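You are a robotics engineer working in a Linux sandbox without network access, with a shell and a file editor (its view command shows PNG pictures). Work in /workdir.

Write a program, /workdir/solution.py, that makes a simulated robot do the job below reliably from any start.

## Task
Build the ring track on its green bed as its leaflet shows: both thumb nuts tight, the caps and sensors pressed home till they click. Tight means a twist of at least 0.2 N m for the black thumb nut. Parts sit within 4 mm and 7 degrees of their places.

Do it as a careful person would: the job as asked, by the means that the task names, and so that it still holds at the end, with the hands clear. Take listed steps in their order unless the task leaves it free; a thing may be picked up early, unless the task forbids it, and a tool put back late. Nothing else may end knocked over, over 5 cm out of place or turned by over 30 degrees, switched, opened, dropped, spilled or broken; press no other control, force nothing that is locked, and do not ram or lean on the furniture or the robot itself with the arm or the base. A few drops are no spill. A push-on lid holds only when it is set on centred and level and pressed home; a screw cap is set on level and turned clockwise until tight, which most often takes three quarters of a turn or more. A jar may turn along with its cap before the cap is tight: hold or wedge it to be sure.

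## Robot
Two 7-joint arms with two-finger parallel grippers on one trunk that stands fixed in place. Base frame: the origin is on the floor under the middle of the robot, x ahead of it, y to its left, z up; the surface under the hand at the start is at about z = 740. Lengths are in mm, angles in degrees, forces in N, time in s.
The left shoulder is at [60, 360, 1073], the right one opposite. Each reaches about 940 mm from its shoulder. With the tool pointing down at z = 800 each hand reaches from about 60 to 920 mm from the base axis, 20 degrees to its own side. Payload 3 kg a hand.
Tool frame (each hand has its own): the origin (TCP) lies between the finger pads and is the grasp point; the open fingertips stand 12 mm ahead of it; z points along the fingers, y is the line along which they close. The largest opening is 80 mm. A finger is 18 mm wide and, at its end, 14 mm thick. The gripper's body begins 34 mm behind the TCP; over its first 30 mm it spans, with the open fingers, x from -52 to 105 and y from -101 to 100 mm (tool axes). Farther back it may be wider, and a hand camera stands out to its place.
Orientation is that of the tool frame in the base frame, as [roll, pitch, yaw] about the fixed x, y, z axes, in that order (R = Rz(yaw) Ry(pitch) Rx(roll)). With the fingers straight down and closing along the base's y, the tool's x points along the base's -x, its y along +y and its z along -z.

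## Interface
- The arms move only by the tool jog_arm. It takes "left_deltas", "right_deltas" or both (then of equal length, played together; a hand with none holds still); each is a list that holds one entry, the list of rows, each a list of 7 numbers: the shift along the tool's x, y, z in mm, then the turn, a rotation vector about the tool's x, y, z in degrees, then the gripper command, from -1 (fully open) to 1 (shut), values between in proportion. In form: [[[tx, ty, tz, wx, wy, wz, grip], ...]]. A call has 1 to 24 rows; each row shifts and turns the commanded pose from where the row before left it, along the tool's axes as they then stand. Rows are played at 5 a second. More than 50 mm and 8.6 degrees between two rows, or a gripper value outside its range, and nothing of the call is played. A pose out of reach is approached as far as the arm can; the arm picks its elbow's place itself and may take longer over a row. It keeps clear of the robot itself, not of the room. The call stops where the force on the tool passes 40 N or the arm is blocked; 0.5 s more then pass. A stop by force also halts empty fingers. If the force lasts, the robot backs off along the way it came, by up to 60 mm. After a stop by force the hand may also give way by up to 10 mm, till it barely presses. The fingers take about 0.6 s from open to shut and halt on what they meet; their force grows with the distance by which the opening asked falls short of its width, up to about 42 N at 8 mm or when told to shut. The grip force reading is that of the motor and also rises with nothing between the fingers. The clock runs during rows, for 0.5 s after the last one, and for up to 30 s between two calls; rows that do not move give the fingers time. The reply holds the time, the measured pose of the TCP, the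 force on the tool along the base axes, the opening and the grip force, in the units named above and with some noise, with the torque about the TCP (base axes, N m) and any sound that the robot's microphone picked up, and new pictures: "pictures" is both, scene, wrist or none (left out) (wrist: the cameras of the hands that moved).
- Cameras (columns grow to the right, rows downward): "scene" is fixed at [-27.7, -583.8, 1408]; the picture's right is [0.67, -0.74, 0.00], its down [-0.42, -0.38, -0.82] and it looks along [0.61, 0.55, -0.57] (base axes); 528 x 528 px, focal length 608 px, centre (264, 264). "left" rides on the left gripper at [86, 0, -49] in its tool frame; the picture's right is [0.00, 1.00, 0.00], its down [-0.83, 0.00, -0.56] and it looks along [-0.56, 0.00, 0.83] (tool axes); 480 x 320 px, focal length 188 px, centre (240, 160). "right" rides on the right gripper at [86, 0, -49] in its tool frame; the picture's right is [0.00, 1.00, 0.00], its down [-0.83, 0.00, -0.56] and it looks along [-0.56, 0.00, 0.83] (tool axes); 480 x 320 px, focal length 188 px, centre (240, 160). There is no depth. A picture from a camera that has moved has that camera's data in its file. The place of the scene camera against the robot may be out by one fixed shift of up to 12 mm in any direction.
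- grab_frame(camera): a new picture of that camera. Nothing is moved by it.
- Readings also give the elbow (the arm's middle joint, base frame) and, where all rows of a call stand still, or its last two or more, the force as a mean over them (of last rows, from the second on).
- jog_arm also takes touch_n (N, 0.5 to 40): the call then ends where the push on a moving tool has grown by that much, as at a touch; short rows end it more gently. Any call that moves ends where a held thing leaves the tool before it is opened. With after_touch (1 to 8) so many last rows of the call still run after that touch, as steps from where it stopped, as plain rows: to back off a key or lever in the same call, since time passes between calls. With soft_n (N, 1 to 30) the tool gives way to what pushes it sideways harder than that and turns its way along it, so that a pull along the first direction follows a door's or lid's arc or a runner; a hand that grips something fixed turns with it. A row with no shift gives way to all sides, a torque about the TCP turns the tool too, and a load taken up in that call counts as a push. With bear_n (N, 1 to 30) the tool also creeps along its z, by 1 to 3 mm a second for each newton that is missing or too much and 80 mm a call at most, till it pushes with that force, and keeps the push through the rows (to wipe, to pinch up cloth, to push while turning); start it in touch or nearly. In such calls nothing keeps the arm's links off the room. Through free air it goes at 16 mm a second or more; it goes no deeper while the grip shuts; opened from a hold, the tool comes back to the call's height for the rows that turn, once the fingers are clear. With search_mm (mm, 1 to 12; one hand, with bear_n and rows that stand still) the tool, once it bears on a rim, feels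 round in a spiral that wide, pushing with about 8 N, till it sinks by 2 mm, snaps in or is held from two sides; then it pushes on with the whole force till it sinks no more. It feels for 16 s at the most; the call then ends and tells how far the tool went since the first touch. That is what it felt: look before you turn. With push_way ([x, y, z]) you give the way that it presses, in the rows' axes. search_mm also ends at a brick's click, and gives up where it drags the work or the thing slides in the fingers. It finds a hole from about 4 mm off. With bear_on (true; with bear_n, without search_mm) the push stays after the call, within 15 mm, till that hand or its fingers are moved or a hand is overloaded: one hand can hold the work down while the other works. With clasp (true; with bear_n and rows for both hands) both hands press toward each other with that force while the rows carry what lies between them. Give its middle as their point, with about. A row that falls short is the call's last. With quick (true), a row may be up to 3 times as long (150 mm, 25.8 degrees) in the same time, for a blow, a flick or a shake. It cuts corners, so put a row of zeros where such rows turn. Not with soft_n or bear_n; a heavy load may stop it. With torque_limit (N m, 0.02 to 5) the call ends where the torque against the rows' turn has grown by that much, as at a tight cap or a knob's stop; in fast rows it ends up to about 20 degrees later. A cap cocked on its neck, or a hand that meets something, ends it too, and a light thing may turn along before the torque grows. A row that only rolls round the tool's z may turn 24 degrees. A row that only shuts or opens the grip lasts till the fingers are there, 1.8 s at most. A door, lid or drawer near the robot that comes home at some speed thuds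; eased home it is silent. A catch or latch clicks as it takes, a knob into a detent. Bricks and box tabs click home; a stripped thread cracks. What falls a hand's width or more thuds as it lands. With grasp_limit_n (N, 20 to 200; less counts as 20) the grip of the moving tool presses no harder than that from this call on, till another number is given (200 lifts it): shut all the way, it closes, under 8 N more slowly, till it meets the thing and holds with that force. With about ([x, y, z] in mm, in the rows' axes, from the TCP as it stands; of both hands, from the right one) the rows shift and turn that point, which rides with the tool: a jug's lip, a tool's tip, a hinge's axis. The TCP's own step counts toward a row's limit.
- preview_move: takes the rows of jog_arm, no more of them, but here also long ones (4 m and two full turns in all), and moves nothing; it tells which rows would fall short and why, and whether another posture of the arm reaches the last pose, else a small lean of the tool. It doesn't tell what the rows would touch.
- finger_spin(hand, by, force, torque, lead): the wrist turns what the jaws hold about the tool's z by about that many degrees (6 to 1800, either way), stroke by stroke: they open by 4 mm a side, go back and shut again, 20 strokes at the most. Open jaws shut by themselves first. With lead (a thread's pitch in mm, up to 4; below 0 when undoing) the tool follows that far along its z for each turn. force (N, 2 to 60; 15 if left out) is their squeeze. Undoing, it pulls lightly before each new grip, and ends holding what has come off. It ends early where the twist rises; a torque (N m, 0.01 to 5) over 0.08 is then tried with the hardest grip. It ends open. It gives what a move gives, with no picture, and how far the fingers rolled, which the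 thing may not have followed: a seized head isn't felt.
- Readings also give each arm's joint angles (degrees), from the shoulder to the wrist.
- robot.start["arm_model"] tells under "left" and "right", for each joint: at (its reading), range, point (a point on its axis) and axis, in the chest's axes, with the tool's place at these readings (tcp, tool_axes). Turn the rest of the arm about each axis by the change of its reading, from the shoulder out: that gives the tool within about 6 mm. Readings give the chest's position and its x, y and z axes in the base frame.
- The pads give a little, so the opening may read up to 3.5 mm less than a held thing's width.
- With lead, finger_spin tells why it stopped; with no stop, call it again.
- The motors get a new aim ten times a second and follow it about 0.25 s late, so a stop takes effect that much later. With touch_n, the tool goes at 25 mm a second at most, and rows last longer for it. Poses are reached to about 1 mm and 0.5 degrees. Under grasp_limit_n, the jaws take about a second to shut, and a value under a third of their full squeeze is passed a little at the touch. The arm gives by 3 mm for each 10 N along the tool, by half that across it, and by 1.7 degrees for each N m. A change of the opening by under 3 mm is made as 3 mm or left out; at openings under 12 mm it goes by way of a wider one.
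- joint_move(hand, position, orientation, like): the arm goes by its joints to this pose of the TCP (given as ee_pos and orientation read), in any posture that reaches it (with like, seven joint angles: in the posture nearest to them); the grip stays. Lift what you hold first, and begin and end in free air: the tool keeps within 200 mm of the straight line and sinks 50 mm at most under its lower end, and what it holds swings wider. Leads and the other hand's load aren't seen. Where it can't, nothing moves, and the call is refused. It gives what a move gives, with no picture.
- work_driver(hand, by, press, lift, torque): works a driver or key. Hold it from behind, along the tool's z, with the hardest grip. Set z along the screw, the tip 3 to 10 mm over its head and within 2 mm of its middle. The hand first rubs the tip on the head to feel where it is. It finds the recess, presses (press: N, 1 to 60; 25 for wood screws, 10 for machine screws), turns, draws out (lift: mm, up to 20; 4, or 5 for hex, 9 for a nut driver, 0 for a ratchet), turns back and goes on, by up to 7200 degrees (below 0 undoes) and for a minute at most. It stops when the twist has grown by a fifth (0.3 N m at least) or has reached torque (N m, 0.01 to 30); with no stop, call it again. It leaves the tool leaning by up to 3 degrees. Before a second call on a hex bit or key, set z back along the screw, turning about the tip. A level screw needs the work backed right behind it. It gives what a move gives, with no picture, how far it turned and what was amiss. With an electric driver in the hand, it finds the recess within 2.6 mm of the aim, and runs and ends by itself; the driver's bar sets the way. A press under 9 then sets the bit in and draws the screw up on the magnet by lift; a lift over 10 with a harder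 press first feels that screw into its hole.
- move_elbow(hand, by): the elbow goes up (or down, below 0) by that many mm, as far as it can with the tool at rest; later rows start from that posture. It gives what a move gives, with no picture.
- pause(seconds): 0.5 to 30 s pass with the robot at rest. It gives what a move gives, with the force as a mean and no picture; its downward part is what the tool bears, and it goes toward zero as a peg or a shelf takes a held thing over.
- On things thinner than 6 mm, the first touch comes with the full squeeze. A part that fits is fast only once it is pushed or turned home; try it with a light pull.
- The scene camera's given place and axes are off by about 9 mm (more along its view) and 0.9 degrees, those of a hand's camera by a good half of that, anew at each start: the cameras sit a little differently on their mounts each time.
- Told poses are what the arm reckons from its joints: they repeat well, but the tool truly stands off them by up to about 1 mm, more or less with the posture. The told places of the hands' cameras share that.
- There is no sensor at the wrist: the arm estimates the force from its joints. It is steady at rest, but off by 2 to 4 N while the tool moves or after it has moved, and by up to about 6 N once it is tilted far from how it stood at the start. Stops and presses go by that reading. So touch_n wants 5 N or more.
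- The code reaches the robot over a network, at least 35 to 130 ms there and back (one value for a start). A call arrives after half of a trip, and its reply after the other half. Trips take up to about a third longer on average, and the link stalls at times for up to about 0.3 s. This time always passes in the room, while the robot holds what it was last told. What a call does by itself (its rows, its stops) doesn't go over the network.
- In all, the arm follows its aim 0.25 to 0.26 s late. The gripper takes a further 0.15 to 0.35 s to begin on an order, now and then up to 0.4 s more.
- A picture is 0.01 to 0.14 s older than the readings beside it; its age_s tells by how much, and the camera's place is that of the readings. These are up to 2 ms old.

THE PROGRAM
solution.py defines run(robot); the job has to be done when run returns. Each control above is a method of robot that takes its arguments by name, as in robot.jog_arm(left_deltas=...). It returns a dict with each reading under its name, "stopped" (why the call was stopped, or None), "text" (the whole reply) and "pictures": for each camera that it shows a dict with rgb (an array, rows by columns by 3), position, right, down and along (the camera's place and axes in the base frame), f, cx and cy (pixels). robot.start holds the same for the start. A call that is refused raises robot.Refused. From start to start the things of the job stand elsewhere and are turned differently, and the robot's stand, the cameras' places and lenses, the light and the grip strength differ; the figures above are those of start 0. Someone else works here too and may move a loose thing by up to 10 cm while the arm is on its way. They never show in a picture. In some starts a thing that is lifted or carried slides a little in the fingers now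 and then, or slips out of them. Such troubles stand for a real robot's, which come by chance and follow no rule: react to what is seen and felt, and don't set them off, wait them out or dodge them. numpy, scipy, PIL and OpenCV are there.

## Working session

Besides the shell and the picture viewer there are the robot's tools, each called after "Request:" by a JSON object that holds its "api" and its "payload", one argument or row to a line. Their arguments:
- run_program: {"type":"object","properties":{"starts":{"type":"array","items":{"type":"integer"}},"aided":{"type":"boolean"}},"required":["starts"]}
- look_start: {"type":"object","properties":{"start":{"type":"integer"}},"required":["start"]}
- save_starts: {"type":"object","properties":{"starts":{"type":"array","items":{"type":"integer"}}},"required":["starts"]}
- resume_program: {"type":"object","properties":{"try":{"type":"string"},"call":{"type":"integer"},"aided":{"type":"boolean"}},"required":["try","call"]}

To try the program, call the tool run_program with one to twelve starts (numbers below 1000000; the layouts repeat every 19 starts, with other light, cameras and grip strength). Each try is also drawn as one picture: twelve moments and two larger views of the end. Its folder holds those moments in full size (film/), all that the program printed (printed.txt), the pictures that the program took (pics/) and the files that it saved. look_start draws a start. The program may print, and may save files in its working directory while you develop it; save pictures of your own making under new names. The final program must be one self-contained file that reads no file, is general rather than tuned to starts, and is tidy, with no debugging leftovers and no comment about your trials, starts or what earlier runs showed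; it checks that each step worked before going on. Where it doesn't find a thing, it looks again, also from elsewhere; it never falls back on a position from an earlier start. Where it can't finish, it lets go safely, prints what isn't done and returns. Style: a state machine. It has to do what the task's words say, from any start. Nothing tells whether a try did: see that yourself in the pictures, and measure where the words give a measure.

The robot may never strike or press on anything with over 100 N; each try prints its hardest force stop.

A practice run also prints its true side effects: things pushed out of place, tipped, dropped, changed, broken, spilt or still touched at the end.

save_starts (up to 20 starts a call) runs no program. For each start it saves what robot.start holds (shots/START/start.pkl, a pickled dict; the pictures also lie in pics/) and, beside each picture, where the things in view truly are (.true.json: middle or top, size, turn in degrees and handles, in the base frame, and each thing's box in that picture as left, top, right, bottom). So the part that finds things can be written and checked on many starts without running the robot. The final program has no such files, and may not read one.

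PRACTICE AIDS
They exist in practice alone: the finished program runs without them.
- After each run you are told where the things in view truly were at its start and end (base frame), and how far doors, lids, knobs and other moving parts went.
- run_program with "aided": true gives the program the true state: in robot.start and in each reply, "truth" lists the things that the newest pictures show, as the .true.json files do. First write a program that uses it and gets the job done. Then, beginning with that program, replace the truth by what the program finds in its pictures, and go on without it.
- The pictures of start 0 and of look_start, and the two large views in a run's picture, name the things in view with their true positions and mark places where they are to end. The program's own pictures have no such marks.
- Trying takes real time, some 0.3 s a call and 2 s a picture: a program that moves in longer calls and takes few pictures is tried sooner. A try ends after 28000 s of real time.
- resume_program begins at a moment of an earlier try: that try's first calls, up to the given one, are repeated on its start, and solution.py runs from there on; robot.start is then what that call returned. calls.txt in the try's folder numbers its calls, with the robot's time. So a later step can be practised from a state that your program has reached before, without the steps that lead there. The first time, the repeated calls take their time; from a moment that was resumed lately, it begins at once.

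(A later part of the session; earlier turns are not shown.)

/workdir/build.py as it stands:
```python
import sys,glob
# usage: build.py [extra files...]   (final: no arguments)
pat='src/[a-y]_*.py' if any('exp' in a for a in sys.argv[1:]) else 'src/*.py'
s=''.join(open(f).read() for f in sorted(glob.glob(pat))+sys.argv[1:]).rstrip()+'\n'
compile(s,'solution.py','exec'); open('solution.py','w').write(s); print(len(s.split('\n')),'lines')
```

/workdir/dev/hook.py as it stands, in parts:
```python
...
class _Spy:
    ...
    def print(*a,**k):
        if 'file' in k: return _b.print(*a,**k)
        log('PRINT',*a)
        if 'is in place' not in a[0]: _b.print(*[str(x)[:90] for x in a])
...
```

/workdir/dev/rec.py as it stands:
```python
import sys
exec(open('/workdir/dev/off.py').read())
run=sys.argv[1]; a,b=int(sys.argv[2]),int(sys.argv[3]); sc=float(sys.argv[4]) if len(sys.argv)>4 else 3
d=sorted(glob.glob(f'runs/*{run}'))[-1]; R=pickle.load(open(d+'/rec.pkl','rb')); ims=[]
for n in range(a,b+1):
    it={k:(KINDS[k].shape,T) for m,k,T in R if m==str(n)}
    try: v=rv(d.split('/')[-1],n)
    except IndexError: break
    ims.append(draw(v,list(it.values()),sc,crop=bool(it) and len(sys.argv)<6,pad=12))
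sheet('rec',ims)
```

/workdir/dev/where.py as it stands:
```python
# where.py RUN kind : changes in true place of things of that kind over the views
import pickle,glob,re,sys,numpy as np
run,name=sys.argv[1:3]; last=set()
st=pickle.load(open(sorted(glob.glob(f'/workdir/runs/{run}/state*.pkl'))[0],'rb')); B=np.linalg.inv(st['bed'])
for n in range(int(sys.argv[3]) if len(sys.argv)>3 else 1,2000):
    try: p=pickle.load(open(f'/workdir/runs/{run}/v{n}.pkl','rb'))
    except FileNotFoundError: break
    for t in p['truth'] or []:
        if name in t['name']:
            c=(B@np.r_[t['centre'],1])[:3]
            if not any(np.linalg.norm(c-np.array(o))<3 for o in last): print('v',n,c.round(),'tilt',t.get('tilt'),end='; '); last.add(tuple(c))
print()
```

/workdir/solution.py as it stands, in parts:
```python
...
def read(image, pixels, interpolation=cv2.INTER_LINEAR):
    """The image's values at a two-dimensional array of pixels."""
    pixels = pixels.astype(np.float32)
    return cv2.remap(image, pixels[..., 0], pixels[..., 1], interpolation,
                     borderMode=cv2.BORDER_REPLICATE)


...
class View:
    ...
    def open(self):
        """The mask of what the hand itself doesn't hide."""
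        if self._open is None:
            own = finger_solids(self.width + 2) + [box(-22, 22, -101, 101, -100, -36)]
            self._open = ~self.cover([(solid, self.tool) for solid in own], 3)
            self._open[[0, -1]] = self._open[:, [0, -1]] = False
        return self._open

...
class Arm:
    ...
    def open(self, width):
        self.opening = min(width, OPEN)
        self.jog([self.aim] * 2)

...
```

```bash
cd /workdir && (timeout 550 python dev/t_survey.py 048 > /tmp/s1.txt 2>&1 & timeout 550 python dev/t_survey.py 046 > /tmp/s2.txt 2>&1; wait); cat /tmp/s1.txt /tmp/s2.txt | cut -c1-260
```

```text
start191 low (0.52, 'cap') (0.58, 'cap') (0.61, 'roller') false (0.38, 'stop', (451.0, 5.0)) (0.44, 'roller', (14.0, -22.0)) miss n 15 tape [362.0] clutter [] []
start192 low (0.6, 'cap') (0.67, 'cap') (0.69, 'sensor') false (0.39, 'stop', (451.0, 77.0)) (0.42, 'stop', (444.0, 13.0)) miss n 15 tape [362.0] clutter [] []
start193 low (0.63, 'sensor') (0.66, 'cap') (0.67, 'roller') false (0.38, 'stop', (-6.0, -10.0)) (0.4, 'stop', (6.0, -11.0)) miss n 15 tape [362.0] clutter [] []
start194 low (0.54, 'sensor') (0.58, 'sensor') (0.61, 'cap') false (0.37, 'stop', (450.0, 79.0)) (0.38, 'stop', (444.0, 15.0)) miss n 15 tape [362.0] clutter [] []
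start195 low (0.63, 'sensor') (0.63, 'sensor') (0.7, 'cap') false (0.41, 'stop', (443.0, 13.0)) (0.58, 'sensor', (190.0, 34.0)) miss n 15 tape [362.0] clutter [] []
start196 low (0.45, 'nut') (0.57, 'cap') (0.58, 'sensor') false (0.35, 'stop', (448.0, 76.0)) (0.39, 'stop', (442.0, 13.0)) miss n 14 tape [362.0] clutter [] []
start197 low (0.45, 'sensor') (0.58, 'nut') (0.58, 'roller') false (0.4, 'stop', (449.0, 13.0)) (0.4, 'roller', (-17.0, -22.0)) miss n 13 tape [362.0] clutter [(216, 60)] [(216, 60)]
start201 low (0.57, 'sensor') (0.67, 'cap') (0.68, 'cap') false (0.41, 'stop', (443.0, 14.0)) (0.5, 'stop', (-374.0, -203.0)) miss n 15 tape [362.0] clutter [] []
Traceback (most recent call last):
  File "/workdir/dev/t_survey.py", line 11, in <module>
    run=d.split('/')[-1]; w0,arms,steps,pl=load_state(run,60); V=[rv(run,n) for n in range(13,23)]; G.clear()
                                           ~~~~~~~~~~^^^^^^^^
  File "<string>", line 44, in load_state
IndexError: list index out of range
```

```bash
cd /workdir && grep -n -E "PRINT|^found|^plan" runs/048_start197/log.txt | grep -v "is in place" | cut -c1-210 | tail -32; grep -n -i -E "40 N|force" runs/048_start197/log.txt | grep -v "finger_spin\|fin " | cut -c1-300 | head
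```

```text
77:found spring[177. -69.  40.] spring[180. -22.  40.] rail[-320.    8.    4.] chute[-254.   81.   10.] coil[ -3. -82.  20.] carrier[-169.   35.   27.] weight[12. 77.  9.] stop[ 308. -140.    7.] weight[313. -5
111:found sensor[389. -33.   5.] tilt90 missing [] clutter 15s
113:plan coil [ -3. -82.  20.] final right cost 1.0 leans 0 0 [ 0. -0. 37.]  1s
163:plan spring [180. -22.  40.] final right cost 0.4 leans 3 12 [ 0.  0. 59.]  0s
220:plan spring [177. -69.  40.] final right cost 0.8 leans 0 12 [-0.  0. 59.]  0s
276:plan weight [313. -53.   9.] final right cost 3.9 leans 0 0 [ 0.  0. 16.]  2s
325:plan weight [12. 77.  9.] final right cost 11.8 leans 0 0 [ 0.  0. 16.]  2s
377:plan cap [  91. -131.    6.] final left cost 3.6 leans 0 0 [ 0.  -0.  13.5]  1s
424:plan cap [ 142. -140.    6.] final left cost 6.5 leans 10 10 [-0.  0. 15.]  0s
470:plan carrier [-169.   35.   27.] final left cost 2.0 leans 0 0 [ 0.  0. 27.]  0s
517:plan chute [-254.   81.   10.] final left cost 5.3 leans 0 0 [-45.   -0.   13.4]  0s
538:PRINT carry: the left arm was stopped: stopped in row 4 (left hand): the held thing left the tool; the commanded pose is now the measured one
555:found chute[-238.   46.   10.] tilt0 missing [] clutter 4s
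557:plan chute [-238.   46.   10.] final left cost 2.9 leans 0 0 [-0.   0.  13.4]  0s
605:plan rail [-320.    8.    4.] final left cost 11.1 leans 10 10 [-60.    0.   14.7]  0s
654:plan nut [ 186. -164.    9.] final left cost 5.0 leans 0 0 [ 0.  0. 14.]  0s
705:plan nut [216.  57.   6.] ASIDE to [  70. -160.] right cost 5.2 leans 8 5 [ 0.2  0.3 16.2]  1s
746:found nut[  71. -162.    9.] tilt0 missing [] clutter 2s
749:plan nut [  71. -162.    9.] final left cost 5.6 leans 0 0 [ 0.  0. 14.]  0s
800:plan stop [ 308. -140.    7.] final right cost 5.4 leans 0 0 [ 0.  -0.  13.5]  0s
852:plan sensor [382.  51.   8.] ASIDE to [ 298.2 -115.7] right cost 8.4 leans 0 0 [-5.5  0.  10. ]  6s
873:PRINT carry: the right arm was stopped: stopped in row 10 (right hand): the held thing left the tool; the commanded pose is now the measured one
889:found sensor[329. -72.   8.] tilt90 missing [] clutter 6s
891:plan sensor [389. -33.   5.] ASIDE to [ 250.  -163.5] right cost 12.4 leans 3 0 [-6.7 -0.4 10. ]  6s
903:plan sensor [385. -33.   3.] ASIDE to [ 250.  -163.5] right cost 9.1 leans 0 0 [-5.5  0.  10. ]  7s
944:found sensor[ 245. -184.    8.] tilt90 missing [] clutter 4s
947:plan sensor [ 245. -184.    8.] final left cost 15.5 leans 30 60 [-8.6  0.  24. ]  1s
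999:plan sensor [329. -72.   8.] ASIDE to [308.2 -55.7] right cost 15.7 leans 0 0 [-5.5 -0.  10. ]  6s
1038:found sensor[303. -70.   8.] tilt90 missing [] clutter 7s
1041:plan sensor [303. -70.   8.] final left cost 30.0 leans 38 52 [ 8.8 -0.  24. ]  0s
1095:PRINT The ring track is built.
928:   #499 jog r t1245 [ 468.7 -259.4  752.3] F [ 1.  -0.4 -0.1] w 14.4 touch_n=6 stopped in row 22 (right hand): the force on the tool passed its limit at 40 N (the readings are from after the stop)
```

```bash
cd /workdir && sed -n 891,932p runs/048_start197/log.txt | cut -c1-170; python dev/where.py 048_start197 "ring sensor" | head -12; python dev/rec.py 048_start197 164 171 4
```

```text
plan sensor [389. -33.   5.] ASIDE to [ 250.  -163.5] right cost 12.4 leans 3 0 [-6.7 -0.4 10. ]  6s
STATE approach left sensor call 480
   #481 jog r t1210 [ 610.4 -393.7  828.5] F [ 0.  -1.  -0.3] w 29.6
   #482 jog r t1212 [ 610.2 -393.5  828.5] F [-0.2 -0.7 -0.5] w 29.6
   #483 jog r t1212 [ 610.2 -393.5  828.5] F [-0.2 -0.7 -0.5] w 29.6
   view 158
follow sensor 0.66 [-0.1  0.3 -2.4  1.7  5.  -0. ]
   #484 jog r t1214 [ 610.5 -391.3  782.6] F [ 0.9 -2.   0. ] w 29.6
   #485 jog r t1215 [ 610.3 -391.4  782.7] F [ 0.7 -2.1  0. ] w 29.6
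   view 159
follow sensor 0.64 [ 1.4 -0.6 -1.8 -0.7 -2.2  1.7]
STATE choose left sensor call 485
plan sensor [385. -33.   3.] ASIDE to [ 250.  -163.5] right cost 9.1 leans 0 0 [-5.5  0.  10. ]  7s
STATE approach left sensor call 487
   #488 jog r t1224 [ 610.1 -389.1  824.5] F [ 0.2 -1.2  0.1] w 29.6
   #489 jog r t1225 [ 610.1 -389.2  824.4] F [ 0.2 -1.2  0.1] w 29.6
   #490 jog r t1225 [ 610.1 -389.2  824.4] F [ 0.2 -1.2  0.1] w 29.6
   view 160
follow sensor 0.74 [ 0.   0.2  1.4 -0.1 -0.  -0. ]
   #491 jog r t1227 [ 610.6 -390.7  779.8] F [-0.1  0.4  0.3] w 29.6
   #492 jog r t1228 [ 610.7 -390.7  779.9] F [0.  0.4 0.3] w 29.6
   view 161
follow sensor 0.74 [-0.  -0.1 -0.7 -0.2 -0.   0. ]
STATE grasp left sensor call 492
   #493 jog r t1231 [ 610.9 -390.3  752.2] F [ 1.2 -3.2  4.2] w 29.6 touch_n=10
   #494 jog r t1232 [ 610.4 -390.   752.2] F [ 0.3 -2.1  5.2] w 14.4
STATE lift left sensor call 494
   #495 jog r t1234 [ 610.  -389.9  785.1] F [ 0.4 -0.6 -0.5] w 14.4
STATE carry left sensor call 495
   #496 jog r t1235 [ 609.9 -389.9  785. ] F [ 0.4 -0.6 -0.5] w 14.4
   view 162
inhand 0.63 [ 0.1  0.2  1.  -0.  -0.   0. ] true [9. 0. 4.] tilt 90 err [-3.  0.  2.]
   #497 jog r t1238 [ 468.7 -258.8  783.9] F [ 1.2 -1.2 -0.5] w 14.4
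STATE set_down left sensor call 497
   #498 jog r t1239 [ 468.8 -259.2  783.9] F [ 1.1 -1.2 -0.4] w 14.4
   view 163
inhand 0.59 [ 0.   0.  -0.5 -0.  -0.3 -0. ] true [9. 0. 4.] tilt 90 err [-2.  0.  2.]
   #499 jog r t1245 [ 468.7 -259.4  752.3] F [ 1.  -0.4 -0.1] w 14.4 touch_n=6 stopped in row 22 (right hand): the force on the tool passed its limit at 40 N (the reading
   #500 jog r t1246 [ 468.7 -259.5  752.3] F [ 0.8 -0.6 -0.1] w 23.6
   #501 jog r t1247 [ 468.1 -259.1  791.9] F [ 0.9 -1.3 -1.2] w 23.6
STATE search left sensor call 501
   #502 jog r t1250 [ 443.2 -199.9  922. ] F [ 0.2 -1.  -0.3] w 80.2
v 1 [388. -32.   6.] tilt 90; v 1 [382.  52.   6.] tilt 90; v 154 [382.  53.  41.] tilt 90; v 155 [330. -71.   6.] tilt 90; v 162 [388. -33.  39.] tilt 90; v 163 [ 249. -183.   38.] tilt 90; v 164 [ 245. -183.    6.] tilt 90; v 169 [ 245. -183.   41.] tilt 90; v 170 [-79.  -7. 156.] tilt 2; v 171 [-79.  -7. 144.] tilt 2; v 172 [-78.  -9. 129.] tilt 0; v 176 [330. -72.  41.] tilt 90; v 177 [301. -68.  35.] tilt 98; v 178 [303. -69.   6.] tilt 90; v 183 [303. -69.  41.] tilt 90; v 184 [ 77.  -7. 157.] tilt 1; v 185 [ 77.  -7. 144.] tilt 1; v 186 [ 79.  -8. 129.] tilt 0; 
```

View /workdir/v/rec.png

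```text
read_image /workdir/v/rec.png failed: ret.returncode=1, ret.stderr=b'convert: the picture is 1700x4401 pixels; each side may be at most 4096\n'
```

```bash
cd /workdir && python build.py && python dev/lint.py; wc -l solution.py; sed -n 1,58p solution.py; grep -n -i -E "truth|pickle|open\(f|debug|trial|start [0-9]|TODO" solution.py
```

```text
2271 lines
lines>110: []
2270 solution.py
import collections
import contextlib
import copy
import enum
import functools
import itertools
import math
import operator
import re
from dataclasses import dataclass, replace

import cv2
import numpy as np
from scipy import ndimage
from scipy.spatial.transform import Rotation

# ----------------------------------------------------------------------------------------------
# Poses (4 x 4 matrices, mm and degrees)
# ----------------------------------------------------------------------------------------------

UP = np.array([0.0, 0.0, 1.0])
inv = np.linalg.inv
norm = np.linalg.norm
by_first = operator.itemgetter(0)


def shift(x=0.0, y=0.0, z=0.0):
    pose = np.eye(4)
    pose[:3, 3] = x, y, z
    return pose


def turn(x=0.0, y=0.0, z=0.0):
    """The turn by a rotation vector."""
    pose = np.eye(4)
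    pose[:3, :3] = cv2.Rodrigues(np.radians([x, y, z]))[0]
    return pose


def nudge(six):
    return shift(*six[:3]) @ turn(*six[3:])


def carry(pose, points):
    return np.asarray(points, float) @ pose[:3, :3].T + pose[:3, 3]


def turn_of(pose):
    return Rotation.from_matrix(pose[:3, :3]).as_rotvec(degrees=True)


def heading(vector):
    return math.degrees(math.atan2(vector[1], vector[0]))


def wrap(angle, period=360.0):
    return (angle + period / 2) % period - period / 2
```

```bash
cd /workdir && cat build.py; python - <<'EOF'
p='src/a_geometry.py'; s=open(p).read()
doc='''"""Builds the ring track on its green bed.

The hand cameras are calibrated on the bed, and the parts are found by laying models of them on the
pictures. A state machine (Builder, at the end) then goes through the leaflet's steps: it takes each
part, fits it by sight and feel, presses or tightens it, and checks it before it goes on.
"""

'''
if not s.startswith('"""'): open(p,'w').write(doc+s)
EOF
python build.py && python dev/lint.py && head -9 solution.py
```

```text
import sys,glob
# usage: build.py [extra files...]   (final: no arguments)
pat='src/[a-y]_*.py' if any('exp' in a for a in sys.argv[1:]) else 'src/*.py'
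s=''.join(open(f).read() for f in sorted(glob.glob(pat))+sys.argv[1:]).rstrip()+'\n'
compile(s,'solution.py','exec'); open('solution.py','w').write(s); print(len(s.split('\n')),'lines')
2278 lines
lines>110: []
"""Builds the ring track on its green bed.

The hand cameras are calibrated on the bed, and the parts are found by laying models of them on the
pictures. A state machine (Builder, at the end) then goes through the leaflet's steps: it takes each
part, fits it by sight and feel, presses or tightens it, and checks it before it goes on.
"""

import collections
import contextlib
```

Request:
{"api": "run_program", "payload": {
  "starts": [202,203,204,205,206,207,208,209,210,211],
  "aided": false
}}

```text
start 202: the program ran to its end; ended at 1184 s after 461 calls; force stops 0; side effects: none; picture: runs/049_start202/film.png
truly, at the start (base frame, mm): leaf spring middle [524.0, -136.0, 780.0], turned -90.0 degrees; leaf spring middle [572.0, -140.0, 780.0], turned -90.0 degrees; magnet coil middle [429.0, -130.0, 760.0], turned -126.0 degrees; balance weight middle [447.0, -200.0, 749.0], turned 101.0 degrees; balance weight middle [691.0, 45.0, 749.0], turned 176.0 degrees; track carrier middle [482.0, 14.0, 768.0], turned -76.0 degrees; ring chute middle [495.0, 251.0, 750.0], turned -148.0 degrees; cover rail middle [648.0, 291.0, 744.0], turned -84.0 degrees; end stop middle [544.0, -312.0, 747.0], turned 52.0 degrees; weight cap middle [737.0, -199.0, 746.0], turned -25.0 degrees; weight cap middle [720.0, -260.0, 746.0], turned -144.0 degrees; black thumb nut middle [724.0, -103.0, 749.0], turned 161.0 degrees; black thumb nut middle [670.0, -97.0, 749.0], turned 37.0 degrees; ring sensor middle [503.0, -238.0, 748.0], turned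 -170.0 degrees; ring sensor middle [455.0, -280.0, 748.0], turned -178.0 degrees; roller cap middle [529.0, -367.0, 746.0], turned -90.0 degrees
truly, at the end (base frame, mm): leaf spring middle [594.0, -13.0, 797.0], turned -90.0 degrees; leaf spring middle [594.0, 93.0, 797.0], turned -90.0 degrees; magnet coil middle [594.0, 40.0, 780.0], turned -90.0 degrees; balance weight middle [594.0, 134.0, 769.0], turned 146.0 degrees; balance weight middle [594.0, -54.0, 769.0], turned -78.0 degrees; track carrier middle [594.0, 32.0, 843.0], turned -90.0 degrees; ring chute middle [594.0, 29.0, 854.0], turned -90.0 degrees; cover rail middle [594.0, 39.0, 858.0], turned -89.0 degrees; end stop middle [595.0, -68.0, 860.0], turned 91.0 degrees; weight cap middle [594.0, -54.0, 786.0], turned 49.0 degrees; weight cap middle [594.0, 134.0, 786.0], turned -99.0 degrees; black thumb nut middle [603.0, 68.0, 871.0], turned 172.0 degrees; black thumb nut middle [604.0, -4.0, 871.0], turned 18.0 degrees; ring sensor middle [587.0, -40.0, 871.0], turned -75.0 degrees; ring sensor middle [585.0, 117.0, 871.0], turned 151.0 degrees; ring track leaflet middle [856.0, 40.0, 873.0], turned -90.0 degrees
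The coil is in place.
The left spring is in place.
The right spring is in place.
The left weight is in place.
The right weight is in place.
The left cap is in place.
The right cap is in place.
The carrier is in place.
The chute is in place.
The rail is in place.
The left nut is in place.
The right nut is in place.
The stop is in place.
The left sensor is in place.
The right sensor is in place.
The ring track is built.

start 203: the program ran to its end; ended at 1248 s after 500 calls; force stops 0; side effects: none; picture: runs/049_start203/film.png
truly, at the start (base frame, mm): leaf spring middle [574.0, -86.0, 780.0], turned -90.0 degrees; leaf spring middle [622.0, -90.0, 780.0], turned -90.0 degrees; magnet coil middle [480.0, -122.0, 760.0], turned -123.0 degrees; balance weight middle [528.0, 99.0, 749.0], turned -98.0 degrees; balance weight middle [534.0, 25.0, 749.0], turned 128.0 degrees; track carrier middle [545.0, 212.0, 768.0], turned 151.0 degrees; ring chute middle [616.0, 333.0, 750.0], turned -12.0 degrees; cover rail middle [610.0, 415.0, 744.0], turned 1.0 degrees; end stop middle [714.0, 0.0, 747.0], turned 7.0 degrees; weight cap middle [638.0, -262.0, 746.0], turned 126.0 degrees; weight cap middle [760.0, -49.0, 746.0], turned 79.0 degrees; black thumb nut middle [591.0, -162.0, 749.0], turned 164.0 degrees; black thumb nut middle [645.0, -144.0, 749.0], turned -137.0 degrees; ring sensor middle [736.0, 238.0, 748.0], turned 116.0 degrees; ring sensor middle [776.0, -138.0, 748.0], turned 40.0 degrees; roller cap middle [579.0, -317.0, 746.0], turned -90.0 degrees
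truly, at the end (base frame, mm): leaf spring middle [644.0, 143.0, 797.0], turned -90.0 degrees; leaf spring middle [644.0, 37.0, 797.0], turned -90.0 degrees; magnet coil middle [644.0, 90.0, 780.0], turned 180.0 degrees; balance weight middle [644.0, -4.0, 769.0], turned -167.0 degrees; balance weight middle [644.0, 184.0, 769.0], turned 35.0 degrees; track carrier middle [644.0, 82.0, 843.0], turned -90.0 degrees; ring chute middle [644.0, 79.0, 854.0], turned -90.0 degrees; cover rail middle [644.0, 89.0, 858.0], turned -89.0 degrees; end stop middle [645.0, -17.0, 860.0], turned 90.0 degrees; weight cap middle [644.0, 184.0, 786.0], turned 127.0 degrees; weight cap middle [644.0, -4.0, 786.0], turned 138.0 degrees; black thumb nut middle [654.0, 118.0, 871.0], turned -170.0 degrees; black thumb nut middle [654.0, 46.0, 871.0], turned 169.0 degrees; ring sensor middle [637.0, 10.0, 871.0], turned -74.0 degrees; ring sensor middle [635.0, 167.0, 871.0], turned 166.0 degrees; wire clamp middle [509.0, -387.0, 748.0], turned -90.0 degrees
The coil is in place.
The left spring is in place.
The right spring is in place.
The left weight is in place.
The right weight is in place.
The left cap is in place.
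The right cap is in place.
The carrier is in place.
lift: the left arm was stopped: stopped in row 4 (left hand): the held thing left the tool; the commanded pose is now the measured one
The chute is in place.
The rail is in place.
The left nut is in place.
The right nut is in place.
The stop is in place.
The left sensor is in place.
The right sensor is in place.
The ring track is built.

start 204: the program ran to its end; ended at 1595 s after 684 calls; force stops 0; side effects: none; picture: runs/049_start204/film.png
truly, at the start (base frame, mm): leaf spring middle [674.0, -186.0, 780.0], turned -90.0 degrees; leaf spring middle [722.0, -190.0, 780.0], turned -90.0 degrees; magnet coil middle [601.0, -317.0, 760.0], turned 91.0 degrees; balance weight middle [617.0, -11.0, 749.0], turned 140.0 degrees; balance weight middle [633.0, -131.0, 749.0], turned -119.0 degrees; track carrier middle [617.0, 88.0, 768.0], turned 38.0 degrees; ring chute middle [658.0, 241.0, 750.0], turned 2.0 degrees; cover rail middle [727.0, 307.0, 744.0], turned -1.0 degrees; end stop middle [806.0, -233.0, 747.0], turned 9.0 degrees; weight cap middle [819.0, 9.0, 746.0], turned -41.0 degrees; weight cap middle [704.0, -352.0, 746.0], turned 96.0 degrees; black thumb nut middle [775.0, -353.0, 749.0], turned 100.0 degrees; black thumb nut middle [794.0, -298.0, 749.0], turned 35.0 degrees; ring sensor middle [885.0, -98.0, 748.0], turned 40.0 degrees; ring sensor middle [840.0, 126.0, 748.0], turned -89.0 degrees; bending roller middle [609.0, -427.0, 747.0], turned -90.0 degrees
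truly, at the end (base frame, mm): leaf spring middle [744.0, -63.0, 797.0], turned 90.0 degrees; leaf spring middle [744.0, 43.0, 797.0], turned -90.0 degrees; magnet coil middle [744.0, -10.0, 780.0], turned -180.0 degrees; balance weight middle [744.0, 84.0, 769.0], turned -131.0 degrees; balance weight middle [744.0, -104.0, 769.0], turned 96.0 degrees; track carrier middle [744.0, -18.0, 843.0], turned -90.0 degrees; ring chute middle [744.0, -20.0, 854.0], turned -90.0 degrees; cover rail middle [745.0, -11.0, 858.0], turned -90.0 degrees; end stop middle [743.0, -117.0, 860.0], turned -90.0 degrees; weight cap middle [744.0, 84.0, 786.0], turned -8.0 degrees; weight cap middle [744.0, -104.0, 786.0], turned 154.0 degrees; black thumb nut middle [754.0, 18.0, 871.0], turned 112.0 degrees; black thumb nut middle [754.0, -54.0, 871.0], turned 27.0 degrees; ring sensor middle [737.0, -89.0, 871.0], turned -41.0 degrees; ring sensor middle [736.0, 68.0, 871.0], turned -126.0 degrees; ring track leaflet middle [1006.0, -10.0, 873.0], turned -90.0 degrees
The coil is in place.
lift: the right arm was stopped: stopped in row 4 (right hand): the held thing left the tool; the commanded pose is now the measured one
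The left spring is in place.
carry: the right arm was stopped: stopped in row 4 (right hand): the held thing left the tool; the commanded pose is now the measured one
The right spring is in place.
The left weight is in place.
carry: the right arm was stopped: stopped in row 5 (right hand): the held thing left the tool; the commanded pose is now the measured one
The right weight is in place.
The left cap is in place.
The right cap is in place.
The carrier is in place.
The chute is in place.
The rail is in place.
The left nut is in place.
The right nut is in place.
The stop is in place.
The left sensor is in place.
The right sensor is in place.
The ring track is built.

start 205: the program ran to its end; ended at 1173 s after 457 calls; force stops 0; side effects: none; picture: runs/049_start205/film.png
truly, at the start (base frame, mm): leaf spring middle [574.0, -186.0, 780.0], turned -90.0 degrees; leaf spring middle [622.0, -190.0, 780.0], turned -90.0 degrees; magnet coil middle [562.0, 8.0, 760.0], turned -167.0 degrees; balance weight middle [681.0, -290.0, 749.0], turned 84.0 degrees; balance weight middle [580.0, -257.0, 749.0], turned 117.0 degrees; track carrier middle [667.0, 156.0, 768.0], turned -164.0 degrees; ring chute middle [644.0, 233.0, 750.0], turned 0.0 degrees; cover rail middle [636.0, 300.0, 744.0], turned 4.0 degrees; end stop middle [502.0, -52.0, 747.0], turned 82.0 degrees; weight cap middle [518.0, -200.0, 746.0], turned -165.0 degrees; weight cap middle [534.0, -367.0, 746.0], turned 170.0 degrees; black thumb nut middle [559.0, -71.0, 749.0], turned -114.0 degrees; black thumb nut middle [740.0, -116.0, 749.0], turned 132.0 degrees; ring sensor middle [628.0, -368.0, 748.0], turned 10.0 degrees; ring sensor middle [503.0, -2.0, 748.0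], turned 146.0 degrees; roller cap middle [579.0, -417.0, 746.0], turned -90.0 degrees
truly, at the end (base frame, mm): leaf spring middle [644.0, -63.0, 797.0], turned -90.0 degrees; leaf spring middle [644.0, 43.0, 797.0], turned -90.0 degrees; magnet coil middle [644.0, -10.0, 780.0], turned -90.0 degrees; balance weight middle [644.0, 84.0, 769.0], turned 126.0 degrees; balance weight middle [644.0, -104.0, 769.0], turned -4.0 degrees; track carrier middle [644.0, -18.0, 843.0], turned -90.0 degrees; ring chute middle [644.0, -20.0, 854.0], turned -90.0 degrees; cover rail middle [644.0, -11.0, 858.0], turned -89.0 degrees; end stop middle [643.0, -117.0, 860.0], turned 90.0 degrees; weight cap middle [644.0, 84.0, 786.0], turned -121.0 degrees; weight cap middle [644.0, -104.0, 786.0], turned -131.0 degrees; black thumb nut middle [654.0, 18.0, 871.0], turned -90.0 degrees; black thumb nut middle [654.0, -54.0, 871.0], turned 5.0 degrees; ring sensor middle [635.0, 68.0, 871.0], turned 136.0 degrees; ring sensor middle [637.0, -89.0, 871.0], turned -23.0 degrees; ring track leaflet middle [906.0, -10.0, 873.0], turned -90.0 degrees
The coil is in place.
The left spring is in place.
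The right spring is in place.
The left weight is in place.
The right weight is in place.
The left cap is in place.
The right cap is in place.
The carrier is in place.
The chute is in place.
The rail is in place.
The left nut is in place.
The right nut is in place.
The stop is in place.
The left sensor is in place.
The right sensor is in place.
The ring track is built.

start 206: the program ran to its end; ended at 1285 s after 509 calls; force stops 0; side effects: none; picture: runs/049_start206/film.png
truly, at the start (base frame, mm): leaf spring middle [524.0, -136.0, 780.0], turned -90.0 degrees; leaf spring middle [572.0, -140.0, 780.0], turned -90.0 degrees; magnet coil middle [612.0, -225.0, 760.0], turned 172.0 degrees; balance weight middle [805.0, -279.0, 749.0], turned 119.0 degrees; balance weight middle [420.0, 9.0, 749.0], turned 7.0 degrees; track carrier middle [440.0, 160.0, 768.0], turned 107.0 degrees; ring chute middle [569.0, 294.0, 750.0], turned 0.0 degrees; cover rail middle [611.0, 360.0, 744.0], turned 4.0 degrees; end stop middle [748.0, -244.0, 747.0], turned 9.0 degrees; weight cap middle [492.0, 14.0, 746.0], turned 36.0 degrees; weight cap middle [764.0, -195.0, 746.0], turned 97.0 degrees; black thumb nut middle [553.0, -279.0, 749.0], turned 114.0 degrees; black thumb nut middle [512.0, 67.0, 749.0], turned 164.0 degrees; ring sensor middle [716.0, -115.0, 748.0], turned 62.0 degrees; ring sensor middle [400.0, -279.0, 748.0], turned -107.0 degrees; roller cap middle [529.0, -367.0, 746.0], turned -90.0 degrees
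truly, at the end (base frame, mm): leaf spring middle [594.0, -13.0, 797.0], turned -90.0 degrees; leaf spring middle [594.0, 93.0, 797.0], turned -90.0 degrees; magnet coil middle [594.0, 40.0, 780.0], turned -90.0 degrees; balance weight middle [594.0, -54.0, 769.0], turned -79.0 degrees; balance weight middle [594.0, 134.0, 769.0], turned 76.0 degrees; track carrier middle [594.0, 32.0, 843.0], turned -90.0 degrees; ring chute middle [594.0, 29.0, 854.0], turned -90.0 degrees; cover rail middle [594.0, 39.0, 858.0], turned -90.0 degrees; end stop middle [594.0, -68.0, 860.0], turned 90.0 degrees; weight cap middle [594.0, 134.0, 786.0], turned -8.0 degrees; weight cap middle [594.0, -54.0, 786.0], turned 156.0 degrees; black thumb nut middle [604.0, -4.0, 871.0], turned 123.0 degrees; black thumb nut middle [604.0, 68.0, 871.0], turned 176.0 degrees; ring sensor middle [586.0, -40.0, 871.0], turned -109.0 degrees; ring sensor middle [586.0, 117.0, 871.0], turned -146.0 degrees; ring track leaflet middle [847.0, 57.0, 873.0], turned -90.0 degrees
The coil is in place.
The left spring is in place.
The right spring is in place.
The left weight is in place.
The right weight is in place.
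The left cap is in place.
The right cap is in place.
The carrier is in place.
The chute is in place.
The rail is in place.
The left nut is in place.
The right nut is in place.
The stop is in place.
The left sensor is in place.
The right sensor is in place.
The ring track is built.

start 207: the program ran to its end; ended at 1252 s after 504 calls; force stops 0; side effects: none; picture: runs/049_start207/film.png
truly, at the start (base frame, mm): leaf spring middle [574.0, -186.0, 780.0], turned -90.0 degrees; leaf spring middle [622.0, -190.0, 780.0], turned -90.0 degrees; magnet coil middle [488.0, -20.0, 760.0], turned -137.0 degrees; balance weight middle [746.0, -59.0, 749.0], turned 112.0 degrees; balance weight middle [754.0, -179.0, 749.0], turned 0.0 degrees; track carrier middle [635.0, 152.0, 768.0], turned -15.0 degrees; ring chute middle [665.0, 237.0, 750.0], turned -4.0 degrees; cover rail middle [634.0, 311.0, 744.0], turned 2.0 degrees; end stop middle [782.0, -422.0, 747.0], turned -86.0 degrees; weight cap middle [470.0, -236.0, 746.0], turned 146.0 degrees; weight cap middle [527.0, -156.0, 746.0], turned 164.0 degrees; black thumb nut middle [751.0, 70.0, 749.0], turned 161.0 degrees; black thumb nut middle [513.0, -290.0, 749.0], turned -144.0 degrees; ring sensor middle [606.0, -327.0, 748.0], turned 115.0 degrees; ring sensor middle [629.0, -288.0, 748.0], turned -117.0 degrees; roller cap middle [579.0, -417.0, 746.0], turned -90.0 degrees
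truly, at the end (base frame, mm): leaf spring middle [644.0, -63.0, 797.0], turned -90.0 degrees; leaf spring middle [644.0, 43.0, 797.0], turned -90.0 degrees; magnet coil middle [644.0, -10.0, 780.0], turned -90.0 degrees; balance weight middle [644.0, -104.0, 769.0], turned -112.0 degrees; balance weight middle [644.0, 84.0, 769.0], turned 59.0 degrees; track carrier middle [644.0, -18.0, 843.0], turned -89.0 degrees; ring chute middle [644.0, -20.0, 854.0], turned -89.0 degrees; cover rail middle [644.0, -11.0, 858.0], turned -89.0 degrees; end stop middle [645.0, -117.0, 860.0], turned 91.0 degrees; weight cap middle [644.0, -104.0, 786.0], turned -154.0 degrees; weight cap middle [644.0, 84.0, 786.0], turned -133.0 degrees; black thumb nut middle [654.0, -54.0, 871.0], turned -68.0 degrees; black thumb nut middle [654.0, 18.0, 871.0], turned -127.0 degrees; ring sensor middle [638.0, -89.0, 871.0], turned -65.0 degrees; ring sensor middle [635.0, 68.0, 871.0], turned 151.0 degrees; ring track leaflet middle [906.0, -10.0, 873.0], turned -90.0 degrees
The coil is in place.
The left spring is in place.
The right spring is in place.
The left weight is in place.
The right weight is in place.
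The left cap is in place.
The right cap is in place.
The carrier is in place.
The chute is in place.
The rail is in place.
The left nut is in place.
The right nut is in place.
The stop is in place.
The left sensor is in place.
The right sensor is in place.
The ring track is built.

start 208: the program ran to its end; ended at 1245 s after 483 calls; force stops 0; side effects: none; picture: runs/049_start208/film.png
truly, at the start (base frame, mm): leaf spring middle [474.0, -186.0, 780.0], turned -90.0 degrees; leaf spring middle [522.0, -190.0, 780.0], turned -90.0 degrees; magnet coil middle [400.0, -233.0, 760.0], turned 7.0 degrees; balance weight middle [434.0, -19.0, 749.0], turned -131.0 degrees; balance weight middle [584.0, -233.0, 749.0], turned 54.0 degrees; track carrier middle [414.0, 71.0, 768.0], turned 168.0 degrees; ring chute middle [453.0, 185.0, 750.0], turned -2.0 degrees; cover rail middle [525.0, 304.0, 744.0], turned 5.0 degrees; end stop middle [665.0, -339.0, 747.0], turned -87.0 degrees; weight cap middle [382.0, -2.0, 746.0], turned -77.0 degrees; weight cap middle [477.0, -382.0, 746.0], turned 99.0 degrees; black thumb nut middle [458.0, -231.0, 749.0], turned -104.0 degrees; black thumb nut middle [522.0, -351.0, 749.0], turned 34.0 degrees; ring sensor middle [574.0, 122.0, 748.0], turned 98.0 degrees; ring sensor middle [412.0, -325.0, 748.0], turned -18.0 degrees; ring track leaflet middle [806.0, -10.0, 873.0], turned -90.0 degrees
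truly, at the end (base frame, mm): leaf spring middle [544.0, -63.0, 797.0], turned -90.0 degrees; leaf spring middle [544.0, 43.0, 797.0], turned -90.0 degrees; magnet coil middle [544.0, -10.0, 780.0], turned 0.0 degrees; balance weight middle [544.0, -104.0, 769.0], turned 30.0 degrees; balance weight middle [544.0, 84.0, 769.0], turned 77.0 degrees; track carrier middle [544.0, -18.0, 843.0], turned -90.0 degrees; ring chute middle [545.0, -20.0, 854.0], turned -90.0 degrees; cover rail middle [545.0, -11.0, 858.0], turned -90.0 degrees; end stop middle [545.0, -118.0, 860.0], turned -90.0 degrees; weight cap middle [544.0, 84.0, 786.0], turned -61.0 degrees; weight cap middle [544.0, -104.0, 786.0], turned 83.0 degrees; black thumb nut middle [555.0, -54.0, 871.0], turned -158.0 degrees; black thumb nut middle [554.0, 18.0, 871.0], turned 50.0 degrees; ring sensor middle [537.0, -90.0, 871.0], turned -63.0 degrees; ring sensor middle [536.0, 67.0, 871.0], turned 60.0 degrees; ring track leaflet middle [806.0, -10.0, 873.0], turned -90.0 degrees
carry: the right arm was stopped: stopped in row 15 (right hand): the held thing left the tool; the commanded pose is now the measured one
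The coil is in place.
The left spring is in place.
The right spring is in place.
The left weight is in place.
The right weight is in place.
The left cap is in place.
The right cap is in place.
The carrier is in place.
The chute is in place.
The rail is in place.
The left nut is in place.
The right nut is in place.
The stop is in place.
The left sensor is in place.
The right sensor is in place.
The ring track is built.

start 209: the program ran to its end; ended at 1469 s after 596 calls; force stops 0; side effects: none; picture: runs/049_start209/film.png
truly, at the start (base frame, mm): leaf spring middle [524.0, -186.0, 780.0], turned -90.0 degrees; leaf spring middle [572.0, -190.0, 780.0], turned -90.0 degrees; magnet coil middle [689.0, -99.0, 760.0], turned 20.0 degrees; balance weight middle [433.0, -54.0, 749.0], turned -80.0 degrees; balance weight middle [570.0, -248.0, 749.0], turned -41.0 degrees; track carrier middle [707.0, 65.0, 768.0], turned -91.0 degrees; ring chute middle [643.0, 246.0, 750.0], turned -2.0 degrees; cover rail middle [464.0, 234.0, 744.0], turned -72.0 degrees; end stop middle [500.0, -336.0, 747.0], turned -7.0 degrees; weight cap middle [648.0, -326.0, 746.0], turned 102.0 degrees; weight cap middle [696.0, -298.0, 746.0], turned -16.0 degrees; black thumb nut middle [491.0, -278.0, 749.0], turned 117.0 degrees; black thumb nut middle [571.0, -384.0, 749.0], turned -147.0 degrees; ring sensor middle [703.0, -363.0, 748.0], turned -128.0 degrees; ring sensor middle [658.0, 39.0, 748.0], turned -63.0 degrees; roller cap middle [529.0, -417.0, 746.0], turned -90.0 degrees
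truly, at the end (base frame, mm): leaf spring middle [594.0, -63.0, 797.0], turned -90.0 degrees; leaf spring middle [594.0, 43.0, 797.0], turned -90.0 degrees; magnet coil middle [594.0, -10.0, 780.0], turned 90.0 degrees; balance weight middle [594.0, -104.0, 769.0], turned 36.0 degrees; balance weight middle [594.0, 84.0, 769.0], turned -54.0 degrees; track carrier middle [594.0, -18.0, 843.0], turned -89.0 degrees; ring chute middle [594.0, -20.0, 854.0], turned -89.0 degrees; cover rail middle [594.0, -11.0, 858.0], turned -89.0 degrees; end stop middle [596.0, -118.0, 861.0], turned 90.0 degrees; weight cap middle [594.0, 84.0, 786.0], turned 144.0 degrees; weight cap middle [594.0, -104.0, 786.0], turned 42.0 degrees; black thumb nut middle [604.0, -54.0, 871.0], turned 81.0 degrees; black thumb nut middle [604.0, 18.0, 871.0], turned -144.0 degrees; ring sensor middle [585.0, 67.0, 871.0], turned 151.0 degrees; ring sensor middle [587.0, -90.0, 871.0], turned -86.0 degrees; ring track leaflet middle [859.0, -13.0, 873.0], turned -91.0 degrees
The coil is in place.
The left spring is in place.
The right spring is in place.
carry: the right arm was stopped: stopped in row 16 (right hand): the held thing left the tool; the commanded pose is now the measured one
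The left weight is in place.
carry: the right arm was stopped: stopped in row 18 (right hand): the held thing left the tool; the commanded pose is now the measured one
The right weight is in place.
The left cap is in place.
The right cap is in place.
The carrier is in place.
The chute is in place.
The rail is in place.
The left nut is in place.
The right nut is in place.
The stop is in place.
The left sensor is in place.
The right sensor is in place.
The ring track is built.

start 210: the program ran to its end; ended at 1305 s after 509 calls; force stops 1, the hardest at 40 N; side effects: none; picture: runs/049_start210/film.png
truly, at the start (base frame, mm): leaf spring middle [474.0, -86.0, 780.0], turned -90.0 degrees; leaf spring middle [522.0, -90.0, 780.0], turned -90.0 degrees; magnet coil middle [389.0, -122.0, 760.0], turned -140.0 degrees; balance weight middle [391.0, 33.0, 749.0], turned 88.0 degrees; balance weight middle [486.0, 94.0, 749.0], turned -127.0 degrees; track carrier middle [565.0, 230.0, 768.0], turned 170.0 degrees; ring chute middle [574.0, 332.0, 750.0], turned 2.0 degrees; cover rail middle [484.0, 398.0, 744.0], turned -179.0 degrees; end stop middle [585.0, -160.0, 747.0], turned 21.0 degrees; weight cap middle [520.0, -51.0, 746.0], turned -16.0 degrees; weight cap middle [487.0, -186.0, 746.0], turned -126.0 degrees; black thumb nut middle [466.0, -19.0, 749.0], turned 86.0 degrees; black thumb nut middle [638.0, 14.0, 749.0], turned 49.0 degrees; ring sensor middle [592.0, -269.0, 748.0], turned -109.0 degrees; ring sensor middle [500.0, 195.0, 748.0], turned 176.0 degrees; roller cap middle [479.0, -317.0, 746.0], turned -90.0 degrees
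truly, at the end (base frame, mm): leaf spring middle [544.0, 37.0, 797.0], turned -90.0 degrees; leaf spring middle [544.0, 143.0, 797.0], turned -90.0 degrees; magnet coil middle [544.0, 90.0, 780.0], turned -90.0 degrees; balance weight middle [544.0, 184.0, 769.0], turned -177.0 degrees; balance weight middle [544.0, -4.0, 769.0], turned 14.0 degrees; track carrier middle [545.0, 82.0, 843.0], turned -90.0 degrees; ring chute middle [544.0, 80.0, 854.0], turned -90.0 degrees; cover rail middle [545.0, 89.0, 858.0], turned -90.0 degrees; end stop middle [544.0, -17.0, 860.0], turned 90.0 degrees; weight cap middle [544.0, -4.0, 786.0], turned -32.0 degrees; weight cap middle [544.0, 184.0, 786.0], turned -83.0 degrees; black thumb nut middle [555.0, 46.0, 871.0], turned 113.0 degrees; black thumb nut middle [555.0, 118.0, 871.0], turned -57.0 degrees; ring sensor middle [537.0, 167.0, 871.0], turned 165.0 degrees; ring sensor middle [537.0, 10.0, 871.0], turned -8.0 degrees; wire clamp middle [409.0, -387.0, 748.0], turned -90.0 degrees
lift: the left arm was stopped: stopped in row 4 (left hand): the held thing left the tool; the commanded pose is now the measured one
The coil is in place.
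The left spring is in place.
The right spring is in place.
The left weight is in place.
The right weight is in place.
The left cap is in place.
The right cap is in place.
The carrier is in place.
The chute is in place.
The rail is in place.
The left nut is in place.
The right nut is in place.
The stop is in place.
The left sensor is in place.
carry: the left arm was stopped: stopped in row 12 (left hand): the force on the tool passed its limit at 40 N (the readings are from after the stop); the commanded pose is now the measured one
The right sensor is in place.
The ring track is built.

start 211: the program ran to its end; ended at 1220 s after 488 calls; force stops 0; side effects: none; picture: runs/049_start211/film.png
truly, at the start (base frame, mm): leaf spring middle [424.0, -36.0, 780.0], turned -90.0 degrees; leaf spring middle [472.0, -40.0, 780.0], turned -90.0 degrees; magnet coil middle [591.0, 55.0, 760.0], turned 154.0 degrees; balance weight middle [468.0, -103.0, 749.0], turned -162.0 degrees; balance weight middle [351.0, -117.0, 749.0], turned -76.0 degrees; track carrier middle [588.0, 296.0, 768.0], turned -61.0 degrees; ring chute middle [370.0, 118.0, 750.0], turned -123.0 degrees; cover rail middle [414.0, 350.0, 744.0], turned -157.0 degrees; end stop middle [573.0, -127.0, 747.0], turned -47.0 degrees; weight cap middle [552.0, -210.0, 746.0], turned -27.0 degrees; weight cap middle [417.0, -118.0, 746.0], turned 87.0 degrees; black thumb nut middle [701.0, -196.0, 749.0], turned 11.0 degrees; black thumb nut middle [429.0, -182.0, 749.0], turned -172.0 degrees; ring sensor middle [301.0, -168.0, 748.0], turned 49.0 degrees; ring sensor middle [375.0, -216.0, 748.0], turned 27.0 degrees; ring track leaflet middle [756.0, 140.0, 873.0],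 turned -90.0 degrees
truly, at the end (base frame, mm): leaf spring middle [494.0, 87.0, 797.0], turned -90.0 degrees; leaf spring middle [494.0, 193.0, 797.0], turned -90.0 degrees; magnet coil middle [494.0, 140.0, 780.0], turned -90.0 degrees; balance weight middle [494.0, 46.0, 769.0], turned -119.0 degrees; balance weight middle [494.0, 234.0, 769.0], turned 27.0 degrees; track carrier middle [495.0, 132.0, 843.0], turned -90.0 degrees; ring chute middle [495.0, 130.0, 854.0], turned -90.0 degrees; cover rail middle [495.0, 140.0, 858.0], turned -90.0 degrees; end stop middle [495.0, 33.0, 860.0], turned -90.0 degrees; weight cap middle [494.0, 46.0, 786.0], turned 33.0 degrees; weight cap middle [494.0, 234.0, 786.0], turned 72.0 degrees; black thumb nut middle [505.0, 96.0, 871.0], turned 38.0 degrees; black thumb nut middle [505.0, 168.0, 871.0], turned -150.0 degrees; ring sensor middle [487.0, 61.0, 872.0], turned -141.0 degrees; ring sensor middle [486.0, 218.0, 871.0], turned 60.0 degrees; ring track leaflet middle [756.0, 140.0, 873.0], turned -90.0 degrees
The coil is in place.
The left spring is in place.
The right spring is in place.
The left weight is in place.
The right weight is in place.
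The left cap is in place.
The right cap is in place.
The carrier is in place.
The chute is in place.
The rail is in place.
The left nut is in place.
The right nut is in place.
The stop is in place.
The left sensor is in place.
The right sensor is in place.
The ring track is built.
```

```bash
cd /workdir; ls runs/049_start211 runs/049_start211/pics | head -14; tail -32 runs/049_start211/calls.txt | cut -c1-260
```

```text
runs/049_start211:
calls.txt
film
film.png
pics
printed.txt
solution.py

runs/049_start211/pics:
000_left.json
000_left.png
000_right.json
000_right.png
000_scene.json
457 1152.4 s jog_arm
458 1159.4 s jog_arm
459 1160.2 s joint_move
460 1162.4 s jog_arm
461 1162.5 s preview_move
462 1162.6 s preview_move
463 1167.0 s jog_arm
464 1168.0 s jog_arm
465 1168.8 s jog_arm
466 1170.5 s jog_arm
467 1171.3 s jog_arm
468 1175.2 s jog_arm
469 1176.6 s jog_arm
470 1178.0 s jog_arm
471 1178.8 s jog_arm
472 1184.7 s jog_arm
473 1187.9 s jog_arm
474 1188.7 s jog_arm
475 1190.5 s jog_arm
476 1191.3 s jog_arm
477 1195.3 s jog_arm
478 1197.5 s jog_arm
479 1199.6 s jog_arm
480 1201.2 s jog_arm
481 1202.0 s jog_arm
482 1203.4 s jog_arm
483 1204.8 s jog_arm
484 1205.6 s jog_arm
485 1210.4 s jog_arm
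486 1215.2 s joint_move
487 1219.2 s jog_arm
488 1219.9 s jog_arm
```

```bash
cd /workdir && n=$(grep -n "40 N" runs/049_start210/calls.txt | head -1 | cut -d: -f1); echo $n; tail -45 runs/049_start210/calls.txt | cut -c1-220
```

```text
465 1223.7 s jog_arm
466 1224.5 s jog_arm
467 1227.5 s jog_arm
468 1228.2 s jog_arm
469 1233.3 s jog_arm
470 1234.9 s jog_arm
471 1236.4 s jog_arm
472 1241.8 s jog_arm
473 1243.7 s joint_move
474 1247.3 s jog_arm
475 1248.0 s jog_arm
476 1249.6 s jog_arm
477 1250.4 s jog_arm
478 1251.8 s jog_arm
479 1252.5 s jog_arm
480 1254.0 s preview_move
481 1254.1 s preview_move
482 1259.3 s jog_arm
483 1260.3 s jog_arm
484 1261.0 s jog_arm
485 1262.7 s jog_arm
486 1263.5 s jog_arm
487 1266.8 s jog_arm
488 1267.9 s jog_arm
489 1269.3 s jog_arm
490 1270.0 s jog_arm
491 1273.4 s jog_arm
492 1274.3 s jog_arm
493 1275.5 s jog_arm
494 1276.3 s jog_arm
495 1280.6 s jog_arm
496 1281.4 s jog_arm
497 1283.3 s jog_arm
498 1284.0 s jog_arm
499 1287.7 s jog_arm
500 1289.9 s jog_arm
501 1292.0 s jog_arm
502 1293.6 s jog_arm
503 1295.2 s jog_arm
504 1295.9 s jog_arm
505 1297.3 s jog_arm
506 1298.9 s jog_arm
507 1299.6 s jog_arm
508 1304.2 s jog_arm
509 1304.9 s jog_arm
```

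View /workdir/runs/049_start211/film.png

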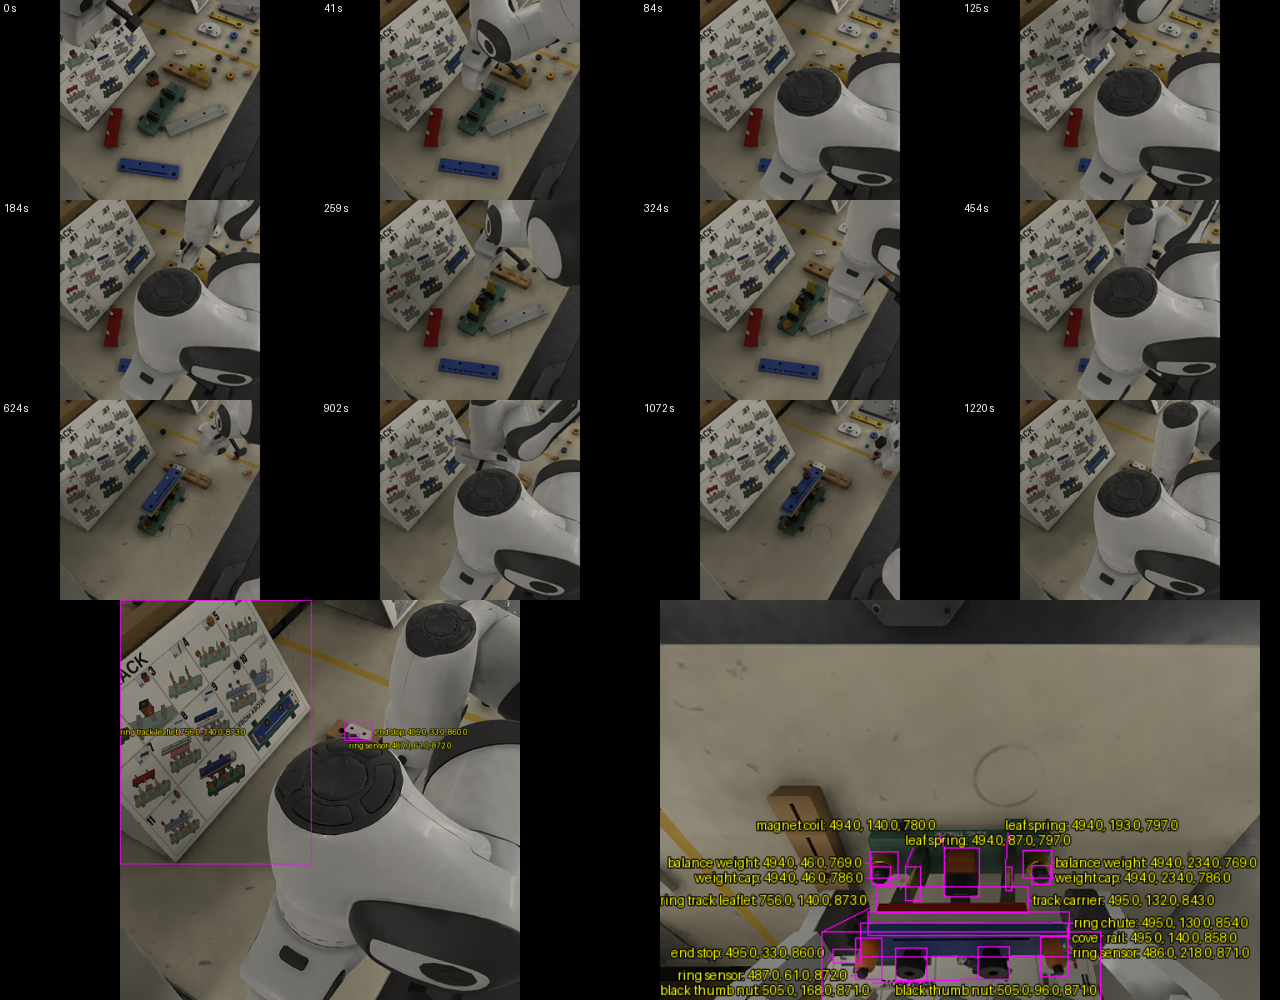

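```bash
cd /workdir && cp solution.py final_049.py && cp -r src src_049 && cat > solution.py <<'EOF'
import numpy as np
from scipy.spatial.transform import Rotation
def run(robot):
    r=robot.start
    print([l for l in r['text'].split('\n') if 'heard' in l or 'stop' in l])
    side=min(('left','right'),key=lambda s:r.get(s+'_grip_width',99))
    def show(r):
        T=robot.grab_frame(camera=side).get('truth') or []
        print(side,r[side+'_ee_pos'],r[side+'_ft_force'],r[side+'_grip_width'],r.get('stopped'),[l for l in r['text'].split('\n') if 'heard' in l],[(t['name'],t['centre'],t.get('tilt'),t.get('foot_top_z')) for t in T if t['name'] in('ring sensor','cover rail')])
    show(r)
    R=Rotation.from_euler('xyz',r[side+'_orientation'],True).as_matrix()
    for i in range(3):
        r=robot.jog_arm(**{side+'_deltas':[[[*(R.T@[0,0,.5]),0,0,0,1]]*8+[[0,0,0,0,0,0,1]]*3]},pictures='none'); show(r)
EOF
```

```text
(no output)
```

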